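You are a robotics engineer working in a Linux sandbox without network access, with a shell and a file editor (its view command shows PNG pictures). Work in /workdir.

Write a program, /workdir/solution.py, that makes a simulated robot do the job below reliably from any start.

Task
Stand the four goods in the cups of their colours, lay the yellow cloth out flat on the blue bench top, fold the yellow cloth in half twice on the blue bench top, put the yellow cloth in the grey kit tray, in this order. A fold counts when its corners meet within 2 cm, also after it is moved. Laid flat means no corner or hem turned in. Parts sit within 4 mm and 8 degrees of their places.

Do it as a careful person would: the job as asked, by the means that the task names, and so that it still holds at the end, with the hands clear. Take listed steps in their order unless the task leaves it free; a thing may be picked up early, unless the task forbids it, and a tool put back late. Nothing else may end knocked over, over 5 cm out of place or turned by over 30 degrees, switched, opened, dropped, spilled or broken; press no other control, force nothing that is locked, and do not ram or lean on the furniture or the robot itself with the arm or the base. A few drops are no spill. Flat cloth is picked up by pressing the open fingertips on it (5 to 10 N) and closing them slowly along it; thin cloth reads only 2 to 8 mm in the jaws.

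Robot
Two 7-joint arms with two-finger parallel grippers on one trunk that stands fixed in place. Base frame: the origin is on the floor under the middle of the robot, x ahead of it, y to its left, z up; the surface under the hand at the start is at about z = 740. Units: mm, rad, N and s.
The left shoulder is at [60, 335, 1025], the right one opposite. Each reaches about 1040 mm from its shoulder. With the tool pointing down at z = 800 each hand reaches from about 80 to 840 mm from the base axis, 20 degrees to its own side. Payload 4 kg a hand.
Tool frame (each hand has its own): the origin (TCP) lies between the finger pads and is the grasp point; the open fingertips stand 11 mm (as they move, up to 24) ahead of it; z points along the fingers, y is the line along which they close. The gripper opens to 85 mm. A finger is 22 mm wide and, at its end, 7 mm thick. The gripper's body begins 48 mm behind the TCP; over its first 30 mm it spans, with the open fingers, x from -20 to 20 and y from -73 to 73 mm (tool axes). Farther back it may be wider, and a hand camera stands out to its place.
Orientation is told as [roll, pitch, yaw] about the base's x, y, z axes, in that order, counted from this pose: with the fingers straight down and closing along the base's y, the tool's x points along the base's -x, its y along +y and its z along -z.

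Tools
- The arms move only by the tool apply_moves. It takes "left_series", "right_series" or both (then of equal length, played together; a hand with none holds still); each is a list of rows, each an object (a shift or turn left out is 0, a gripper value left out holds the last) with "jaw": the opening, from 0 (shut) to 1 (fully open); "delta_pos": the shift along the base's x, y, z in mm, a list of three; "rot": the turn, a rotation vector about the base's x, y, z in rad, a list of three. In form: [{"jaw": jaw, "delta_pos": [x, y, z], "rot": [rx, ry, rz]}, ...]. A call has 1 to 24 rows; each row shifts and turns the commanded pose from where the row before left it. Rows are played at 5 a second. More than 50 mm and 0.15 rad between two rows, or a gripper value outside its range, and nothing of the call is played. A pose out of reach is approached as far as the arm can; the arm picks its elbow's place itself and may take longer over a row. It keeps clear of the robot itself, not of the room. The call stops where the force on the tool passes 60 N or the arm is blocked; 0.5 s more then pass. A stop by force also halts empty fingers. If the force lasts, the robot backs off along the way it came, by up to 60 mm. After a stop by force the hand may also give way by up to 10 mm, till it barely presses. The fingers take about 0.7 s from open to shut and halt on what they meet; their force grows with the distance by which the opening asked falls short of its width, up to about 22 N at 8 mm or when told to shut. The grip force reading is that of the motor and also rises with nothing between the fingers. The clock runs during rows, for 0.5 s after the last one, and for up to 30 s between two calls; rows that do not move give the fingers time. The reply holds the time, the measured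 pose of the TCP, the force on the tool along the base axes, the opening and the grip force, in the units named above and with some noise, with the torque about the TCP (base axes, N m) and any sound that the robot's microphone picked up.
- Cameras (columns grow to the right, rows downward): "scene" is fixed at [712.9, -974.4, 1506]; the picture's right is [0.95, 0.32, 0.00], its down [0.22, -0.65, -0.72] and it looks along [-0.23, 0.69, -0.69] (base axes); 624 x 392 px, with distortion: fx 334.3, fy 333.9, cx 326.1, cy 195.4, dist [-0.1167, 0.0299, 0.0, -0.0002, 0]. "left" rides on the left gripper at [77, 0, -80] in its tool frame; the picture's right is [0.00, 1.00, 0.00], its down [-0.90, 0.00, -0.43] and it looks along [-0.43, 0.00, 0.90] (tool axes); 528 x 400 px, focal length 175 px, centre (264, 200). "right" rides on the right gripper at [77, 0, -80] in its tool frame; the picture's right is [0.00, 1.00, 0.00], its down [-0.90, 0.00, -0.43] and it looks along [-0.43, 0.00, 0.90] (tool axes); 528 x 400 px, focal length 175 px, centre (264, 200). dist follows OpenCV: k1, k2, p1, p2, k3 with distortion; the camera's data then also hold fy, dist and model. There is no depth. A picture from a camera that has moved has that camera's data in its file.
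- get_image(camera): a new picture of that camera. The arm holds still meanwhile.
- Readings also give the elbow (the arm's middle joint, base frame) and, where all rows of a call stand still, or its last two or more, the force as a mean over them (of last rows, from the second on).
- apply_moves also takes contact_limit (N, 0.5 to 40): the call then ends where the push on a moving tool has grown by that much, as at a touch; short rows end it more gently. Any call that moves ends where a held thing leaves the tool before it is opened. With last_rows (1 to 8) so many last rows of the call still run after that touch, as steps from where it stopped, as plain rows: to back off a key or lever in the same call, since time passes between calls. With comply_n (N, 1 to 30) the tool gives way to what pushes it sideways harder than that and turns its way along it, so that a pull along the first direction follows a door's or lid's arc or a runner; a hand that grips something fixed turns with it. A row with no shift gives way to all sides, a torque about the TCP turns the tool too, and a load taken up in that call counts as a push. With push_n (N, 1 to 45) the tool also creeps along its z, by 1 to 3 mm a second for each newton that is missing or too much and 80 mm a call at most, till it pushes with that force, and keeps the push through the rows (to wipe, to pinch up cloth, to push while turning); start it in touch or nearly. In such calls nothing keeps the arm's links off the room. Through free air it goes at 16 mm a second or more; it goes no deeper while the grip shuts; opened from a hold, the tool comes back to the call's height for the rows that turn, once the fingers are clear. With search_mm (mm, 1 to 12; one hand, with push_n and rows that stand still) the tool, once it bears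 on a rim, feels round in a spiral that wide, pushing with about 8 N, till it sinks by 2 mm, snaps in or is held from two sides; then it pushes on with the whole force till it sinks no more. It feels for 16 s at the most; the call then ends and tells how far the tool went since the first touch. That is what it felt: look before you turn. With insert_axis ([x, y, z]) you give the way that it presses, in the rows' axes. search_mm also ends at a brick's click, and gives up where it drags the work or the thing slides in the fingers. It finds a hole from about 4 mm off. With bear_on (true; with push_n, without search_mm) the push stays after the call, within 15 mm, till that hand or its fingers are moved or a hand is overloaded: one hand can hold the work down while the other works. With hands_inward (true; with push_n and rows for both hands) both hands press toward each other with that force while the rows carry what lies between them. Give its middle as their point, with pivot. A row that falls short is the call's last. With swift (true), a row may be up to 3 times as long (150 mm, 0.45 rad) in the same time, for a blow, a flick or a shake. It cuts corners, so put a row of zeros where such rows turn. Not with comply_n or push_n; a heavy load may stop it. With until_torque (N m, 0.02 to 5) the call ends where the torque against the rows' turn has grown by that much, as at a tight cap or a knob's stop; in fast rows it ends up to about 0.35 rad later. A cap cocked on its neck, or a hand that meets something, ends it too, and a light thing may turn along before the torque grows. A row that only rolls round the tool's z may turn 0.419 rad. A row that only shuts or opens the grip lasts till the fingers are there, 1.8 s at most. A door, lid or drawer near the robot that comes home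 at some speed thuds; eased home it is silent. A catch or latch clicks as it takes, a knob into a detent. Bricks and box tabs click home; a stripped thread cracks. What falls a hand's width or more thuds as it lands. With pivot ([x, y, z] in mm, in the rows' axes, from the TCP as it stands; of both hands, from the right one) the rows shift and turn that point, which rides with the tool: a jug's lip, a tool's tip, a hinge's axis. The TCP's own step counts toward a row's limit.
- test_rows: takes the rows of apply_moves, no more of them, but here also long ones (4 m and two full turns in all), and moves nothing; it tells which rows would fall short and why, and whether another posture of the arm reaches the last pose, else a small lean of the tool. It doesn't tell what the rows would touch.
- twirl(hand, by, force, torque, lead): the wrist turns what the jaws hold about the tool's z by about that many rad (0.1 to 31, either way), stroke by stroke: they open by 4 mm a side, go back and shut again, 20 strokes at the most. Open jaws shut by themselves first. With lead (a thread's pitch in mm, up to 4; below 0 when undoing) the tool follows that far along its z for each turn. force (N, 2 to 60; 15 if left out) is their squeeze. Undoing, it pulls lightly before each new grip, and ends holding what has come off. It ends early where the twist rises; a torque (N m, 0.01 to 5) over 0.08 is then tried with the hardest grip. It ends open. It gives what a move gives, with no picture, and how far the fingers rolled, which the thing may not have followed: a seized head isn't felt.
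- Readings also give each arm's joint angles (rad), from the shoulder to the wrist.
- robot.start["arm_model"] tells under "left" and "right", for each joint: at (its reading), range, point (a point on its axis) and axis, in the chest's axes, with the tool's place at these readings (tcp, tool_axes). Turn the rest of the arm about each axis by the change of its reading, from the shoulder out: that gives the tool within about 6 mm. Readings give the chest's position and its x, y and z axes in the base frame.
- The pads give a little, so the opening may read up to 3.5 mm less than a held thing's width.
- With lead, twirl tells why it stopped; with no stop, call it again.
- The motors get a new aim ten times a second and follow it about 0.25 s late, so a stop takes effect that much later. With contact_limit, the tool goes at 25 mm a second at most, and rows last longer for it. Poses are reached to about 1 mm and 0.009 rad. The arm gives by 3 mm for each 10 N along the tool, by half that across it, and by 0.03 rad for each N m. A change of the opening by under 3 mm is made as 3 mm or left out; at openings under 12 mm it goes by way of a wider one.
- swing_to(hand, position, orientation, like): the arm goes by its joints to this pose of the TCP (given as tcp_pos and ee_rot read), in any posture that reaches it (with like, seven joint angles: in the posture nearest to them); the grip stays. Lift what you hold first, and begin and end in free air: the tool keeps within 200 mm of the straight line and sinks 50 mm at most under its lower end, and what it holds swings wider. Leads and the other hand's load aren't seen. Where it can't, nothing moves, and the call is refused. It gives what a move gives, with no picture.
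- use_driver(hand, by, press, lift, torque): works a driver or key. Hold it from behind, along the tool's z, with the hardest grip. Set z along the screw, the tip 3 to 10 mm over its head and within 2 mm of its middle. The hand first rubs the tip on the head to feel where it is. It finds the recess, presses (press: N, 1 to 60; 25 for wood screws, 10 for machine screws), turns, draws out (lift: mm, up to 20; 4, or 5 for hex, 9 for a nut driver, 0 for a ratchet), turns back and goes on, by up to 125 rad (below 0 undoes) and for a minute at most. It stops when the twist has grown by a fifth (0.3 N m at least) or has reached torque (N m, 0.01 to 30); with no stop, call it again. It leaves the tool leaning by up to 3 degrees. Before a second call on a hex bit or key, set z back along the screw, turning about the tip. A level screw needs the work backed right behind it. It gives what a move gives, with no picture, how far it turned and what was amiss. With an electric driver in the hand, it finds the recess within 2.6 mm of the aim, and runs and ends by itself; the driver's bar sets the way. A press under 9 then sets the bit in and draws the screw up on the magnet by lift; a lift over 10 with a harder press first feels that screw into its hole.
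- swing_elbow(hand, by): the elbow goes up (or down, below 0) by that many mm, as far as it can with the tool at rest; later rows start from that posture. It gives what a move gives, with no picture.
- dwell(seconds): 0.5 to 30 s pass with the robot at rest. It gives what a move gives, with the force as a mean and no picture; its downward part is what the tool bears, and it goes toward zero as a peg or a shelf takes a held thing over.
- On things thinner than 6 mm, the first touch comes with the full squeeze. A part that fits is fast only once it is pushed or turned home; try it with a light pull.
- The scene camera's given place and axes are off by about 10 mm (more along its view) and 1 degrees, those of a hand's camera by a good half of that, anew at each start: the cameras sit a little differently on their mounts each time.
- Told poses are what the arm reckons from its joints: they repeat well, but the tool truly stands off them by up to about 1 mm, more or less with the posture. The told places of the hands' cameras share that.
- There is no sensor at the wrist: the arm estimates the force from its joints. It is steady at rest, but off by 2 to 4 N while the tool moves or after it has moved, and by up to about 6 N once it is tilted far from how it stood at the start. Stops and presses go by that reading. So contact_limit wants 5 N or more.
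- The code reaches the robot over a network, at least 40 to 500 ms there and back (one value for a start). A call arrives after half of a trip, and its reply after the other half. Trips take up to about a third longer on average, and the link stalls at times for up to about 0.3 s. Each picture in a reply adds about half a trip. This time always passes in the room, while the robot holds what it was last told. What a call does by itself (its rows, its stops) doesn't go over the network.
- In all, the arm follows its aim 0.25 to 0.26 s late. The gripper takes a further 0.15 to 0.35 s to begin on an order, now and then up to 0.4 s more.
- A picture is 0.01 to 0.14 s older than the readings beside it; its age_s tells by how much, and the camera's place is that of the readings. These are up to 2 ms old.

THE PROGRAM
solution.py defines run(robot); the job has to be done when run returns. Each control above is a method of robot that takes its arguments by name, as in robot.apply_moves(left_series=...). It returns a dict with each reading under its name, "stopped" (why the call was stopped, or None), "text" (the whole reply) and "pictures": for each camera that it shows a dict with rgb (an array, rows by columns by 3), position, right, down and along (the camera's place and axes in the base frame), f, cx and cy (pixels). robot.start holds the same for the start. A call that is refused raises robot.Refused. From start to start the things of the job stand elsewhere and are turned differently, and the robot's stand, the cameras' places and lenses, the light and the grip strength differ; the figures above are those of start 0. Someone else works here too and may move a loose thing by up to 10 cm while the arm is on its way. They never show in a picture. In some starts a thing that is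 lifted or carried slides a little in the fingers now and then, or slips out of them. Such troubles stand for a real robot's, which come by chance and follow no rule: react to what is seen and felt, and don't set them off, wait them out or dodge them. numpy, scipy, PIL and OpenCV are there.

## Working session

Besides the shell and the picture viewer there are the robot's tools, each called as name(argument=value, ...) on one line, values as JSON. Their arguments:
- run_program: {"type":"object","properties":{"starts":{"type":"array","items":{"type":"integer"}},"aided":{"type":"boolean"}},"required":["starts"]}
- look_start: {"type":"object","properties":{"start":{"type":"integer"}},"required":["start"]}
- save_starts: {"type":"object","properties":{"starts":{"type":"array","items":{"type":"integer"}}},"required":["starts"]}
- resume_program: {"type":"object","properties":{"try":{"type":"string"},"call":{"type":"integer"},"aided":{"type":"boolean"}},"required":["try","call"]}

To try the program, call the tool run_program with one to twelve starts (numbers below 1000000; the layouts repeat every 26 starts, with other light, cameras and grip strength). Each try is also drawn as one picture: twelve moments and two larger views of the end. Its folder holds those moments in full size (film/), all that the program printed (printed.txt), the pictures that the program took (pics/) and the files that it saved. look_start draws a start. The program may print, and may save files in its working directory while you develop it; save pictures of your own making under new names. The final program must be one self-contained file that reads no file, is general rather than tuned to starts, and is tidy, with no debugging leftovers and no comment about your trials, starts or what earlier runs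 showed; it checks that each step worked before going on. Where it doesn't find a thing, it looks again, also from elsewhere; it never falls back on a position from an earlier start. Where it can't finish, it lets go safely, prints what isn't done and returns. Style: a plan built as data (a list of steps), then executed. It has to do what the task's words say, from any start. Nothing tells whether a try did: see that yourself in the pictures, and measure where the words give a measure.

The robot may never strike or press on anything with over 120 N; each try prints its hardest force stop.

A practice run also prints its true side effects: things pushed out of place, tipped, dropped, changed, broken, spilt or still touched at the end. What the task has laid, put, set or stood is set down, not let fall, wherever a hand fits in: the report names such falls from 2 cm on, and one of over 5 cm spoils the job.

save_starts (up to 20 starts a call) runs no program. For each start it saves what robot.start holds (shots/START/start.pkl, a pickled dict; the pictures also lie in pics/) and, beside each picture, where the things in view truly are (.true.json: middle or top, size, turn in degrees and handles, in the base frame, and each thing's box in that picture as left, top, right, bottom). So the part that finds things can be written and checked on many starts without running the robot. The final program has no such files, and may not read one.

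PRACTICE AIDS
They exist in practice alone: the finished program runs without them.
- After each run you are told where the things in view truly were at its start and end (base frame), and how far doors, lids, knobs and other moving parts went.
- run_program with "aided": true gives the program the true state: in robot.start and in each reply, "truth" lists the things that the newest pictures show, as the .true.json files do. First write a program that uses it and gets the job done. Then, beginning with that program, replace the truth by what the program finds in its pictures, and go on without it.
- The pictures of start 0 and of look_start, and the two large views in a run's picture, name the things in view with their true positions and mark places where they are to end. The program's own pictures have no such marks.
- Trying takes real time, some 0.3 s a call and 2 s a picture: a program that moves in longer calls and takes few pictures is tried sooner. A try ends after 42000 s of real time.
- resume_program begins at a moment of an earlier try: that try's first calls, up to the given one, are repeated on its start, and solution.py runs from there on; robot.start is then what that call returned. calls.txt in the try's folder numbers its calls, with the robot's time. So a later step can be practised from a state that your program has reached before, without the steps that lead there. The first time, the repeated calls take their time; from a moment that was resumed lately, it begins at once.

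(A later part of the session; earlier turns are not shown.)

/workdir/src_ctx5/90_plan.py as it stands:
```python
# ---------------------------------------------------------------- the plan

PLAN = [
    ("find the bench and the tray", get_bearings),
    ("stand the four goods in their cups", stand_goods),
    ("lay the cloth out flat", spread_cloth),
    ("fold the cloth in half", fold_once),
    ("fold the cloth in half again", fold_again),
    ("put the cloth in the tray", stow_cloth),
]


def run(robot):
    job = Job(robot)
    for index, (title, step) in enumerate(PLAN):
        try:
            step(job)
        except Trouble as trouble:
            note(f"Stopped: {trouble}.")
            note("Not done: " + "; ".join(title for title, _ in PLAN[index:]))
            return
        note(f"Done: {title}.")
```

```bash
cd /workdir && wc -l src/*.py && cat src/76_fold.py
```

```text
    74 src/10_head.py
   221 src/20_arms.py
   124 src/30_views.py
   186 src/40_scene.py
   168 src/45_goods_seen.py
   203 src/50_job.py
   106 src/60_goods.py
   166 src/62_goods_plan.py
   229 src/64_goods_move.py
   143 src/70_cloth_seen.py
   293 src/72_cloth_hands.py
   157 src/73_smooth.py
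   191 src/74_spread.py
   349 src/76_fold.py
    49 src/90_plan.py
  2659 total
# ---------------------------------------------------------------- folding the cloth and stowing it

PLEAT = 19.0    # height of the pleat by which the cloth is lifted for the first fold
# All layers of the folded cloth are taken by their faces, at a corner that sticks out over the bench's near edge.
OVERHANG = {CLOTH: 19.0, CLOTH / 2: 23.0}    # by the length of the cloth; much farther and the corner droops
FEED = 19.0     # it is slid on by this much once a finger lies under it
SKEW = -0.38    # the cloth is turned by this much, so that its other near corner stays on the bench
SLOPE = 0.9        # the right hand lies this far over, with its fingers pointing left
SLOPING_PLACE = np.array([470.0, -330.0])    # here it can be laid over and set upright without its wrist passing straight
# The way of the hands in the second fold: share of the distance, height, share of the half turn, slack between them.
ARCH = [(0.03, 22, 0.03, 3), (0.15, 65, 0.2, 8), (0.33, 102, 0.38, 12), (0.5, 115, 0.52, 12),
        (0.68, 102, 0.66, 12), (0.84, 68, 0.82, 8), (0.95, 32, 0.97, 1), (1.0, 14, 1.0, -3)]
# Their way up from the bench and down into the tray: likewise, but with the distance ahead of where they start or end.
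# The halves of the hanging cloth gape; drawing it in over the tray's rim closes them.
ASCENT = [(9, 22, 0.03, 3), (47, 70, 0.2, 8), (95, 120, 0.42, 10), (130, 200, 0.58, 8)]
DESCENT = [(-110, 200, 0.58, 8), (-235, 196, 0.58, 8), (-235, 165, 0.58, 8), (-190, 148, 0.6, 8), (-140, 120, 0.62, 8),
           (-90, 90, 0.66, 8), (-45, 56, 0.7, 6), (-12, 28, 0.76, 1), (0, 14, 0.8, -3)]
# The tries at pinching the crease: how far from its end, how deep, and with how many newtons.
SCOOPS = [(19.0, 27.0, 12.0), (21.0, 32.0, 15.0), (23.0, 38.0, 18.0)]


class Sheet(namedtuple("Sheet", "near_open far_open far_crease near_crease")):
    """The corners of folded cloth that lies with its last crease on the left."""

    @classmethod
    def seen(cls, job):
        side, axis = job.crease, -across(job.crease)
        tips = [job.cloth.tips[job.cloth.corner_toward(a * axis + b * side)] for a, b in ((1, -1), (1, 1), (-1, 1))]
        return cls(job.cloth.points[np.argmin(job.cloth.points @ (axis + side))], *tips)

    @classmethod
    def planned(cls, job, y, length):
        corner, axis = np.array([job.bench.near - OVERHANG[length], y]), along(SKEW)
        return cls(*(corner + a * length * axis + b * CLOTH / 2 * across(axis) for a, b in ((0, 0), (1, 0), (1, 1), (0, 1))))

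    @property
    def axis(self):
        return unit(self.far_open + self.far_crease - self.near_open - self.near_crease)

    def fed(self, distance):
        return Sheet(*(np.array(self) - distance * self.axis))

    @property
    def middle(self):
        return np.mean(self, 0)

    def bite(self, bench):
        """Where the tip of the finger under the overhanging corner belongs."""
        x = bench.near - 15
        return np.array([x, self.near_open[1] + (x - self.near_open[0]) * np.tan(heading(self.axis)) + (20 if norm(self.far_open - self.near_open) > 0.75 * CLOTH else 24)])

    def crease_grip(self, inset, depth, outline=None):
        """The grip in which one finger stands on the cloth while the other sweeps the crease up against it, and its pose.
        That finger holds the better the less the hand leans."""
        side, point, opening = across(self.axis), self.near_crease + inset * self.axis, depth + 13
        if outline:
            offsets = outline.points - point
            point = point + side * (offsets[np.abs(offsets @ self.axis) < 11] @ side).max(initial=-20.0)
        grip = Grip(point + (opening / 2 - depth) * side, heading(self.axis) + np.pi, opening, -opening / 2 * side)
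        return grip, reaching("left", at(grip.xy, BENCH_Z + 6), grip.yaw, opening, level=True, closest=256.0)


def aslant(tip, jaw, yaw=np.pi, way=np.pi / 2, slope=SLOPE):
    """The pose with the fingers sloping down toward a heading, and the tip of the lower finger's pad at tip."""
    rot = tool(yaw, 0.0, slope * along(way))
    return Pose(tip + jaw / 2 * rot[:, 1] * np.sign(rot[2, 1]) - fingertip(jaw) * rot[:, 2], rot, jaw)


def check_folds(outline, length, leeway=0.0):
    """Layers that do not lie on each other make the outline too large or ragged, and crumpled ones too small."""
    excess = np.sort(np.linalg.norm(np.roll(outline.tips, -1, 0) - outline.tips, axis=1)) - np.repeat([CLOTH / 2, length], 2)
    debug("size?", outline.spread, excess, outline.corner_gaps, outline.raggedness)
    if max(excess.max() - 16, -25 - excess.min(), outline.corner_gaps.max() - 17) > leeway + VAR["lee"] * (length < CLOTH):
        raise Spoilt("the folds are uneven")


def plan_first_fold(job):
    """The lift by both ends of the cloth's middle line, or None if the arms cannot make it."""
    sides = np.roll(job.cloth.frame, -1, 0) - job.cloth.frame
    grips = side_grips(job.cloth, int(abs(sides[0, 1]) > abs(sides[1, 1])), 0.5, 12.0, 2 * PLEAT)
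    hold, lay, comfort = best_hold(job, grips, lambda _: plan_drags(job, CLOTH, CLOTH / 2 - PLEAT + 15, [15]))
    return Lift("fold", hold, lay) if comfort >= 0 else None


def fold_once(job):
    """Lift the cloth so that it hangs in two equal halves, lay it down like that, and check its new size."""
    lift = is_square(job.cloth) and plan_first_fold(job)
    if not lift:
        raise Spoilt("the cloth does not lie ready")
    _, hold, lay = lift
    debug_hold(hold, lay)
    if not pinch(job, hold, 9.0 + 4 * job.missed_folds):
        job.missed_folds += 1
        raise Spoilt("the fingers missed the cloth")
    hold = Hold({hand: grip._replace(xy=job.arms.tip(hand)[:2]) for hand, grip in hold.grips.items()})
    hang_and_lay(job, hold, lay)
    open_hands(job, dict.fromkeys(HANDS, 28 * lay.direction), 50.0)
    job.go({hand: Pose(job.arms.pos(hand) + at(SIDE[hand] * 50 * along(lay.heading), 50.0)) for hand in HANDS})
    job.cloth_place, job.crease = lay.end - 55 * lay.direction, lay.direction
    look_at_cloth(job, "folded")
    check_folds(job.cloth, CLOTH)


def slide_path(job, grips, goal, angle):
    """The poses of hands that press on the cloth while its middle goes to the goal and it turns by the angle."""
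    middle = job.cloth.middle
    return [{hand: reaching(hand, at(middle + share * (goal - middle) + turned(grip.xy - middle, share * angle), BENCH_Z + 7),
                            grip.yaw + share * angle, grip.opening, level=True) for hand, grip in grips.items()}
            for share in np.linspace(0, 1, 2 + int(abs(angle) / 0.27))]


def plan_slide(job, goals, angle):
    """The goal, preferably the first, and the path that suit the arms best. Long cloth buckles if one hand turns it
    or pushes much of it ahead, so it is turned by two hands and slid by its leading part."""
    def comfort(option):
        goal, path = option
        corners = goal + turned(job.cloth.frame - middle, angle)
        limits = [60.0 + 10 * ("left" in path[0]), 3 * clearance(job, [*path[0].values(), *path[-1].values()]),
                  3 * cloth_room(job, corners + [60, 0]).min() + 80]
        limits += [roll_room(hand, [poses[hand] for poses in path]) for hand in path[0]]
        limits += [2 * arm_gap(poses) for poses in path if len(poses) == 2]
        return min(limits) - 200 * max(slant(pose) for poses in path for pose in poses.values()) - 0.05 * norm(goal - goals[0])

    middle, axis, long = job.cloth.middle, across(job.crease), job.cloth.spread > 0.37
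    if long and angle:
        spots = [dict(zip(HANDS, (middle + reach * axis, middle - reach * axis))) for reach in (102, -102)]
    else:
        spots = [{hand: middle + long * 40 * (unit(goals[0] - middle) @ axis) ** 3 * axis} for hand in HANDS]
    holds = [{hand: Grip(xy, heading(job.crease) + flip, 76.0) for (hand, xy), flip in zip(spot.items(), flips)}
             for spot in spots for flips in itertools.product((0, np.pi), repeat=len(spot))]
    return max(((goal, slide_path(job, grips, goal, angle)) for goal in goals for grips in holds), key=comfort)


def press_along(job, path):
    """Press the open fingertips on the cloth just below them, and slide it along the path."""
    push = push_reading(job, path[0], 6.0)
    job.go({**dict.fromkeys(path[0], Pose()), "rows": 8}, push_n=push)
    sunk = {hand: (job.arms.tip(hand)[2] - BENCH_Z - 7) * UP for hand in path[0]}
    job.go(*({**{hand: Pose(pose.pos + sunk[hand], pose.rot) for hand, pose in poses.items()}, "step": 15, "rows": 3}
             for poses in path[1:]), {}, push_n=push)
    job.draw_back({hand: Pose(job.arms.pos(hand) + 60 * UP) for hand in path[0]})


def slide_cloth(job, goals, angle):
    """Slide the folded cloth, as it is, to one of the goals, turning it by the angle."""
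    job.cloth_place, path = plan_slide(job, goals, angle)
    approach(job, path[0], path[-1])
    press_along(job, path)
    look_at_cloth(job, "turned")
    job.crease = job.cloth.side_point(job.cloth.side_toward(-turned(job.crease, 0.9 * angle)))[1]


def present_corner(job, length):
    """Slide the cloth until its open corner overhangs the bench's edge, at the place that suits the arms best.
    Returns its corners and how far it remains to be fed."""
    goal = max((Sheet.planned(job, y, length) for y in np.arange(0.0, 270, 10)), key=lambda sheet: edge_comfort(job, sheet))
    for _ in range(6):
        check_folds(job.cloth, length, 10.0)
        sheet = Sheet.seen(job)
        angle, shift = wrap(SKEW - heading(sheet.axis)), goal.near_open - sheet.near_open
        debug("present", angle, shift, edge_comfort(job, goal))
        if abs(angle) > 0.12:
            places = [goal.middle + [x, y] for x in (25, 75, 125) for y in (0, -40)]
            slide_cloth(job, places, np.clip(angle - 0.02, -1.9, 1.9))
        elif not -6 < shift[0] < 11 or abs(shift[1]) > 15:
            slide_cloth(job, [job.cloth.middle + shift + 3 * unit(shift)], 0.0)
        else:
            return sheet, FEED - shift[0]
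    raise Trouble("the cloth could not be slid to the bench's edge")


def glance(job, sheet):
    """Trace the cloth again while the right hand stays at its corner."""
    job.go({"left": overhead(sheet.middle, 440)}, {})
    job.cloth = trace_cloth(job.look("left"))[0] or job.cloth


def feed_corner(job, sheet, distance):
    """Slide the cloth farther out over the edge with the left hand. Returns its corners; the far ones show how far it went."""
    for _ in range(3):
        spot = sheet.near_open + 100 * sheet.axis + 100 * across(sheet.axis)
        path = [{"left": reaching("left", at(spot - way * sheet.axis, BENCH_Z + 7), heading(sheet.axis) + np.pi, 76.0, level=True)}
                for way in (0, distance + 3)]
        job.go(hovering(path[0]))
        lower_hands(job, path[0])
        press_along(job, path)
        glance(job, sheet)
        seen = Sheet.seen(job)
        way = (sheet.far_open - seen.far_open) @ sheet.axis
        debug("fed", distance, way, seen.near_open - sheet.fed(way).near_open)
        sheet, distance = seen._replace(near_open=sheet.fed(way).near_open), distance - way
        if distance < 6:
            break
    return sheet


def take_corner(job, sheet, feed, thickness):
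    """Pass the right hand's lower finger under the overhanging corner from the side, feed the cloth out over it and shut
    the fingers, whose opening tells whether they hold all layers. Returns where the cloth's corners were last."""
    def pose(x, y, z, jaw=66.0):
        return aslant(at(bite + [x, y], BENCH_Z + z), jaw)

    bite = sheet.bite(job.bench)
    job.shift(PARKED)
    high = above(pose(-7, -58, 30))
    job.go(*job.travel("right", high._replace(pos=at(SLOPING_PLACE, high.pos[2]))),
           {"right": Pose(np.maximum(high.pos, [420, -np.inf, 0]))}, {"right": high})
    way = [(-7, -58, 30, 48), (-7, -58, -26, 15), (-7, -3, -26, 12), (-5, -1, -17, 10), (0, 0, -15, 10)]
    job.go(*({"right": pose(x, y, z), "step": step} for x, y, z, step in way))
    debug_look(job, "", "under")
    sheet = feed_corner(job, sheet, feed)
    debug_look(job, "right", "fed")
    job.go(*({"right": pose(0, 0, 3, jaw), "step": 10} for jaw in np.linspace(66.0, 0.0, 6)), {"rows": 4})
    debug_look(job, "right", "taken")
    if not thickness < job.arms.opening("right") < 18:
        slip_out(job, ["right"])
        raise Trouble("the fingers missed the corner")
    return sheet


def take_crease(job, sheet):
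    """Pinch the near end of the cloth's crease with the left hand. Returns where the fingertips of both hands are then."""
    for inset, depth, push in SCOOPS:
        grip, pose = sheet.crease_grip(inset, depth, job.cloth)
        job.go(hovering({"left": pose}))
        lower_hands(job, {"left": pose})
        if gather(job, {"left": grip}, push):
            debug_look(job, "left", "pinched")
            return np.array([job.arms.tip(hand)[:2] for hand in HANDS])
        glance(job, sheet)
    slip_out(job, ["right"])
    raise Trouble("the fingers missed the crease")


def slip_out(job, hands=HANDS):
    """Open sloping hands a little, without moving their lower fingers, and draw these out from under the cloth."""
    here = {hand: job.pose(hand) for hand in hands}
    loose = {hand: Pose(pos + 7 * rot[:, 1] * np.sign(rot[2, 1]), rot, jaw + 14) for hand, (pos, rot, jaw) in here.items()}
    out = {hand: pos - 42 * unit(rot[:, 2] + 0.15 * UP) for hand, (pos, rot, _) in loose.items()}
    debug_look(job, "right left", "down")
    job.go(loose, {"rows": 3})
    job.draw_back({**{hand: Pose(out[hand]) for hand in hands}, "step": 10})
    debug_look(job, "right", "out")
    job.draw_back({hand: Pose(out[hand] + 60 * UP) for hand in hands})
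    debug_look(job, "right", "up")
    job.go({hand: job.rise(hand)[hand] for hand in hands})


def carrying(tips, height, rolled, slack, skew, bearing, slopes):
    """The leg to where the hands hold the near corners at these tips, rolled over by a share of half a turn and leaning
    outward by their slopes. The cloth pointed along the skew when they took it, and now points along the bearing."""
    side, veer = across(along(bearing)), bearing - skew + rolled * max(2 * skew, -0.6)
    left, right = at(tips + np.outer([-slack / 2, slack / 2], side), height)
    return {"left": reaching("left", left + 4 * UP, bearing + (1 + 0.9 * rolled) * np.pi, 0.0, -slopes[0] * side),
            "right": reaching("right", right, (1 - rolled) * np.pi + veer, 0.0, slopes[1] * across(along(veer))), "step": 20}


def carry_corners(job, legs):
    job.go(*legs, {})
    if len(holding(job)) < 2:
        raise Spoilt("the cloth slipped out of the fingers")


def arch_legs(sheet, starts):
    """The legs on which the hands take the near corners from these places over to the far ones, turning them upside down.
    The cloth lands somewhat toward its open side, which they allow for."""
    skew = heading(sheet.axis)
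    edges = ((sheet.near_crease, sheet.far_crease), (sheet.near_open, sheet.far_open))
    trips = np.array([((near + far - 2 * start) @ unit(far - near) + VAR["trip"]) * unit(far - near) + VAR["bias"] * across(sheet.axis)
                      for start, (near, far) in zip(starts, edges)])
    return [carrying(starts + share * trips, BENCH_Z + height, rolled, slack, skew, skew,
                     (np.interp(share, (0, 0.33, 0.68, 0.95), (0, 0.45, 0.45, 0.7)), SLOPE))
            for share, height, rolled, slack in ARCH]


def edge_comfort(job, sheet):
    """How well the hands can take the near corners of cloth that lies like this, and turn them over. The left one
    pinches best when it stands upright; of good places, those nearer to the tray are better."""
    grip, pinching = sheet.fed(FEED).crease_grip(*SCOOPS[0][:2])
    under = [aslant(at(sheet.bite(job.bench) + [-12, y], BENCH_Z), 50.0) for y in (-55, 0)]
    legs = arch_legs(sheet.fed(FEED), np.array([grip.xy + grip.draw, sheet.bite(job.bench)]))
    taking = min(15.0, 3 * cloth_room(job, np.array(sheet) + [70, 0]).min(), 3 * clearance(job, under),
                 *(ease("right", pose.pos, pose.rot) for pose in under))
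    turning = min(3 * clearance(job, [leg[hand] for leg in legs for hand in HANDS]),
                  *(ease(hand, leg[hand].pos, leg[hand].rot) + 30 for leg in legs for hand in HANDS))
    return min(taking - 0.02 * sheet.near_open[1], turning) - 60 * slant(pinching)


def fold_again(job):
    """Take both near corners, carry them over and lay them on the far ones."""
    sheet = take_corner(job, *present_corner(job, CLOTH), 1.9)
    carry_corners(job, arch_legs(sheet, take_crease(job, sheet)))
    slip_out(job)
    job.go({"right": Pose(at(SLOPING_PLACE, job.arms.pos("right")[2]))})
    job.cloth_place, job.crease = sheet.middle + CLOTH / 4 * sheet.axis, -sheet.axis
    look_at_cloth(job, "folded")
    check_folds(job.cloth, CLOTH / 2)


def plan_stow(job, sheet, starts):
    """The legs on which the hands lift the folded cloth by its near corners, and those on which they lay it in the tray.
    There they lean outward as far as the tray and the goods leave room, so that the corners they hold come down flat."""
    def descent(aside, slopes):
        ends = job.tray.point(CLOTH_BAY, 0) + turned(turned(starts - sheet.middle, -skew) + [8, aside], bearing)
        return [carrying(ends + ahead * along(bearing), TRAY_FLOOR_Z + height, rolled, slack, skew, bearing,
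                         (slopes[0], np.interp(height, (28, 190), (slopes[1], SLOPE)))) for ahead, height, rolled, slack in DESCENT]

    def merit(option):
        aside, slopes = option
        legs = descent(aside, slopes)
        room = clearance(job, [leg[hand]._replace(jaw=10.0) for leg in legs for hand in HANDS])
        eases = [ease(hand, leg[hand].pos, leg[hand].rot) for leg in legs for hand in HANDS]
        return min(0.0, 3 * room + 10, *eases) + 10 * slopes[0] + 20 * slopes[1] - 0.3 * abs(aside)

    skew, bearing = heading(sheet.axis), wrap(4 * job.tray.yaw) / 4
    aside, slopes = max(itertools.product((0, 12, -12), itertools.product((0.55, 0.3, 0.1), repeat=2)), key=merit)
    debug("stow", aside, slopes, merit((aside, slopes)))
    ascent = [carrying(starts + ahead * sheet.axis, BENCH_Z + height, rolled, slack, skew, skew, (0.7 * rolled, SLOPE))
              for ahead, height, rolled, slack in ASCENT]
    return ascent, descent(aside, slopes)


def carry_to_tray(job):
    """Take the folded cloth by its near corners, lift it and lay it in the tray's bay."""
    sheet, feed = present_corner(job, CLOTH / 2)
    job.shift(PARKED)
    find_tray(job)
    sheet = take_corner(job, sheet, feed, 3.1)
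    ascent, descent = plan_stow(job, sheet, take_crease(job, sheet))
    carry_corners(job, ascent)
    debug_look(job, "right left", "hanging")
    job.cloth_place = job.tray.point(CLOTH_BAY, 0)
    carry_corners(job, descent[:2] + [{"rows": 3}])
    debug_look(job, "right", "over")
    carry_corners(job, descent[2:])
    slip_out(job)
    job.go({"left": PARKED["left"]})


def stow_cloth(job):
    """Put the folded cloth in the tray, and check that all of it lies there, still folded."""
    if job.tray.distance(job.cloth.middle) > 0:
        carry_to_tray(job)
    bay = job.tray.point(CLOTH_BAY, 0)
    outline, _ = trace_cloth(job.look_from("right", viewpoint("right", bay, 930.0, facing("right", bay, 0.5))), TRAY_FLOOR_Z + 5)
    debug_tell(job, "stowed", outline)
    if not outline or job.tray.distance(outline.points).max() > 0:
        raise Spoilt("the cloth is not all in the tray")
    check_folds(outline, CLOTH / 2)
```

```bash
cd /workdir && cat dev/mock2.py && cat exp/dbg.py && cat src/90_plan.py
```

```text
# kinematic dry run of the cloth stage with scripted outlines: catches code errors, reports reach and arm gaps
import sys,os; os.chdir('/tmp'); src=open('/workdir/solution.py').read(); exec(compile(src,'solution.py','exec'))
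def poly(P):
    P=np.array(P,float); return Outline(np.concatenate([np.linspace(a,b,60,endpoint=False) for a,b in zip(P,np.roll(P,-1,0))]))
def rect(c,d,l,w): return poly([c+d*a*l/2+across(d)*b*w/2 for a,b in ((-1,-1),(1,-1),(1,1),(-1,1))])
import pickle; MODEL=pickle.load(open('/workdir/dev/ik.pkl','rb'))[0]
class R:
    class Refused(Exception): pass
    def __init__(s):
        s.c={h:Chain(MODEL[h],[0,0,1025]) for h in HANDS}; s.q={h:s.c[h].at.copy() for h in HANDS}; s.swings=0
        s.p={h:s.c[h].tcp+[0,0,1025] for h in HANDS}; s.r={h:np.array(MODEL[h]['tool_axes']).T for h in HANDS}; s.w={h:85.0 for h in HANDS}; s.start=s.read(); s.worst={}; s.rows=0
    def read(s):
        d={'stopped':None,'t':0,'arm_model':MODEL,'chest position':[0,0,1025]}
        for h in HANDS:
            d[h+'_tcp_pos']=s.p[h].tolist(); d[h+'_ee_rot']=Rotation.from_matrix(s.r[h]@FINGERS_DOWN).as_euler('xyz'); d[h+'_gripper_width']=max(s.w[h],4)
            d[h+'_joint angles']=s.q[h].tolist(); d[h+'_contact_force']=[0,0,0]; d[h+'_elbow']=s.c[h].frames(s.q[h])[0][3]
        return d
    def settle(s,h):
        c=s.c[h]; Q=np.eye(3)
        for own in turn(c.axes*(s.q[h]-c.at)[:,None]): Q=Q@own
        Q=Q@np.array(MODEL[h]['tool_axes']).T; s.q[h]=c.after(s.q[h],dict(delta_pos=s.p[h]-c.frames(s.q[h])[2],rot=Rotation.from_matrix(s.r[h]@Q.T).as_rotvec()))
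    def swing_elbow(s,hand,by):
        c=s.c[hand]; s.swings+=1
        for _ in range(200):
            P,A,t=c.frames(s.q[hand]); n=np.linalg.svd(np.c_[np.cross(A,t-P)/1000,A].T)[2][-1]*0.03
            z=[c.frames(s.q[hand]+k*n)[0][3][2] for k in (0,1,-1)]; k=np.argmax(z)
            if k==0: break
            s.q[hand]=s.q[hand]+n*(0,1,-1)[k]
        s.settle(hand); return s.read()
    def swing_to(s,hand,**k):
        print(' SWING',hand,end=''); s.q[hand]=s.c[hand].at.copy(); s.p[hand]=s.c[hand].tcp+[0,0,1025]; s.r[hand]=np.array(MODEL[hand]['tool_axes']).T; return s.read()
    def apply_moves(s,**k):
        n=len(k.get('left_series') or k['right_series']); assert n<=24
        for i in range(n):
            s.rows+=1
            for h in HANDS:
                if h+'_series' in k:
                    row=k[h+'_series'][i]; assert norm(row['delta_pos'])<=50 and norm(row['rot'])<=0.15
                    s.p[h]=s.p[h]+row['delta_pos']; s.r[h]=turn(row['rot'])@s.r[h]; s.w[h]=row.get('jaw',s.w[h]/85)*85
                    s.q[h]=s.c[h].after(s.q[h],row); s.settle(h)
                a=posture(h,s.p[h],s.r[h]); q=s.q[h]; lim=np.minimum(q-s.c[h].ranges[:,0],s.c[h].ranges[:,1]-q)
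                for key,v in (('span',735-a.span),('j%d'%(lim.argmin()+1),100*lim.min()+8),('q2',100*q[1]+12),('q6',100*q[5]-10),('wall',job.bench.left-s.c[h].frames(q)[0][3][1]-55),('low',hand_corners(Pose(s.p[h],s.r[h],s.w[h]))[:,2].min()-740)): s.worst[h[0]+key]=min(s.worst.get(h[0]+key,999),v)
            g=arm_gap({h:Pose(s.p[h],s.r[h]) for h in HANDS})
            if g<s.worst.get('gap',999): s.GP=(s.p['left'].round(),s.p['right'].round())
            s.worst['gap']=min(s.worst.get('gap',999),arm_gap({h:Pose(s.p[h],s.r[h]) for h in HANDS}))
        return s.read()

def report(label):
    W={k:round(float(v)) for k,v in rob.worst.items() if v<(-35 if k=='rlow' else -8 if k=='llow' else 0 if k[1:]=='span' else 8 if k=='gap' else 15)}
    if W: print(' ',label,W,rob.GP if rob.worst.get('gap',99)<8 else '',end='')
    rob.worst.clear(); rob.swings=0
def debug(*a): pass
def note(*a): pass
def debug_tell(*a): pass
def debug_look(job,h,label):
    report(label)
    if os.environ.get('Q'): print(label,rob.q['left'][3:].round(2),rob.q['right'][3:].round(2))
C={}
_slide=plan_slide
def plan_slide(job,goals,angle):
    t=time.time(); g,path=_slide(job,goals,angle); C['c']=g-3*unit(g-C['c']); C['d']=along(heading(C['d'])+angle+0.02)
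    if os.environ.get('Q'): print('slide',list(path[0]),g.round(),round(angle,2),max(slant(p) for q in path for p in q.values()),round(time.time()-t,2))
    return g,path
import time
_pa=press_along
def press_along(job,path):
    _pa(job,path)
    if job.arms.pos('right')[2]<800 and 'right' not in path[0]: C['c']=C['c']+0.9*(path[-1]['left'].pos-path[0]['left'].pos)[:2]
def trace_cloth(view,level=0): return rect(C['c'],C['d'],157,C['l']),True
_leave=slip_out
def slip_out(job):
    _leave(job)
    if C['l']>200: a=-across(C['d']); C.update(c=C['c']+79*a,d=-a,l=157)
    else: C.update(c=job.tray.point(CLOTH_BAY,0),d=along(job.tray.yaw))
def debug(*a):
    if a[0]=='stow': print(' [%d %s %d]'%a[1:],end='')
_tc=take_crease
def take_crease(job,sheet):
    r=_tc(job,sheet); print(' y0 %d lean %.2f'%(sheet.near_open[1],slant(job.pose('left'))),end=''); return r
def find_tray(job): job.look_from('right',viewpoint('right',job.tray.point(53,0),1000,facing('right',job.tray.point(53,0),0.3),0.1))
Job.look=lambda s,h:None
for b,t in sorted(set(pickle.load(open('/workdir/dev/layouts.pkl','rb')))):
    rob=R(); job=Job.__new__(Job); job.robot=rob; job.arms=Arms(rob); job.bench=Bench(*b); job.arms.side_wall=b[3]
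    job.goods={}; job.seated=set(GOODS); job.lost=set(); job.load=None; job.overhang=False; set_tray(job,Tray(*t))
    C.update(c=np.array([b[0]+95,max(t[1]+108+190,0) if t[2]==0 else 230.]),d=along(0.0),l=315); job.crease=C['d']; job.cloth_place=C['c']
    print(int(b[0]),int(b[3]),end=''); look_at_cloth(job); rob.worst.clear(); rob.swings=0
    try: fold_again(job); report('F'); stow_cloth(job); job.shift(PARKED); report('S')
    except Trouble as e: print('TROUBLE',e,end='')
    print()
# ======== dev helpers for the cloth stage
import os
_LIMIT = 900
VAR = dict(trip=2.0, bias=9.0, lee=8.0, pics=True)
def truth(job):
    for e in _LOG[::-1]:
        for t in e[1].get('truth') or []:
            if 'own_corners' in t: return t
def debug_tell(job, label, outline=None):
    t = truth(job)
    if not t: note(label, 'call', len(_LOG) - 1); return
    c = np.array(t['own_corners'])
    d = [norm(c[k] - c[(k + 1) % 4]) for k in range(4)] + [norm(c[0] - c[2]), norm(c[1] - c[3])]
    note(label, 'call', len(_LOG) - 1, c.astype(int).tolist(), np.round(d).astype(int).tolist(), 'open', t['lies_open'], 'top', t['top_z'], 'err %.0f/%.0f' % (max(d), max(norm((a - b)[:2]) for a in c for b in c)))
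def debug_look(job, hands, label):
    t = truth(job); a = job.arms
    if t:
        c = np.array(t['own_corners']); c = c[np.argsort(c[:, 2])]
        note('res', label, 'call', len(_LOG), 'rel', (c - a.tip('right')).round().astype(int).tolist(), 'jaws', a.opening('right'), a.opening('left'), 'tip', a.tip('right').round(), 'F', a.force('right').round())
    if VAR['pics']:
        for h in hands.split(): job.look(h)
def debug_corner(job, k, gap):
    note('corner', len(_LOG) - 1, k, gap)
def debug_hold(hold, lay, kind='fold'):
    note('hold', len(_LOG) - 1, {h: [*np.round(g.xy, 1).tolist(), round(float(g.yaw), 2), g.opening] for h, g in hold.grips.items()}, 'span', hold.span, 'lay', lay.end, lay.direction, round(norm(lay.end - lay.stops[0].middle)), kind, 'slack', hold.slack, 'drag' if lay.over_edge else 'land')
def debug_stroke(poses, push=0):
    note('stroke', [[(p.pos + p.rot[:, 2] * fingertip(0.0))[:2].round().astype(int).tolist() for p in path] for path in poses.values()], 'comfort', 0, [round(slant(p[0]), 2) for p in poses.values()])
def soft_goods(job):
    try: stand_goods(job)
    except Trouble as t: note('goods failed', t); free_carrier(job)
PLAN[1] = PLAN[1]._replace(action=soft_goods)
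# ---------------------------------------------------------------- the plan

def stand_clear(job):
    """Check that the goods still stand in their cups, and take the hands away."""
    check_cups(job)
    if len(job.seated) < len(GOODS):
        stand_goods(job)
    job.shift(PARKED)


def leave_cloth(job):
    free_hands(job)
    look_at_cloth(job)


# After trouble in a step, the hands let go by its release and it is tried again; if the cloth is spoilt,
# the plan goes on so many steps back.
Step = namedtuple("Step", "title action release back tries")

PLAN = [
    Step("find the bench and the tray", get_bearings, Job.unwind, back=0, tries=2),
    Step("stand the four goods in their cups", stand_goods, free_carrier, back=0, tries=3),
    Step("lay the cloth out flat", spread_cloth, free_hands, back=0, tries=2),
    Step("fold the cloth in half", fold_once, leave_cloth, back=1, tries=7),
    Step("fold the cloth in half again", fold_again, leave_cloth, back=2, tries=6),
    Step("put the cloth in the tray", stow_cloth, leave_cloth, back=3, tries=5),
    Step("check the tray and stand clear", stand_clear, free_carrier, back=0, tries=2),
]


def run(robot):
    job, index, failures = Job(robot), 0, [0] * len(PLAN)
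    while index < len(PLAN):
        step = PLAN[index]
        try:
            step.action(job)
            note(f"Done: {step.title}.")
            index += 1
        except Trouble as trouble:
            note(f"Could not {step.title}: {trouble}.")
            with contextlib.suppress(Trouble):
                step.release(job)
            failures[index] += 1
            if failures[index] == step.tries:
                with contextlib.suppress(Trouble):
                    job.shift(PARKED)
                note("Not done: " + "; ".join(step.title for step in PLAN[index:]) + ".")
                return
            index -= step.back if isinstance(trouble, Spoilt) else 0
```

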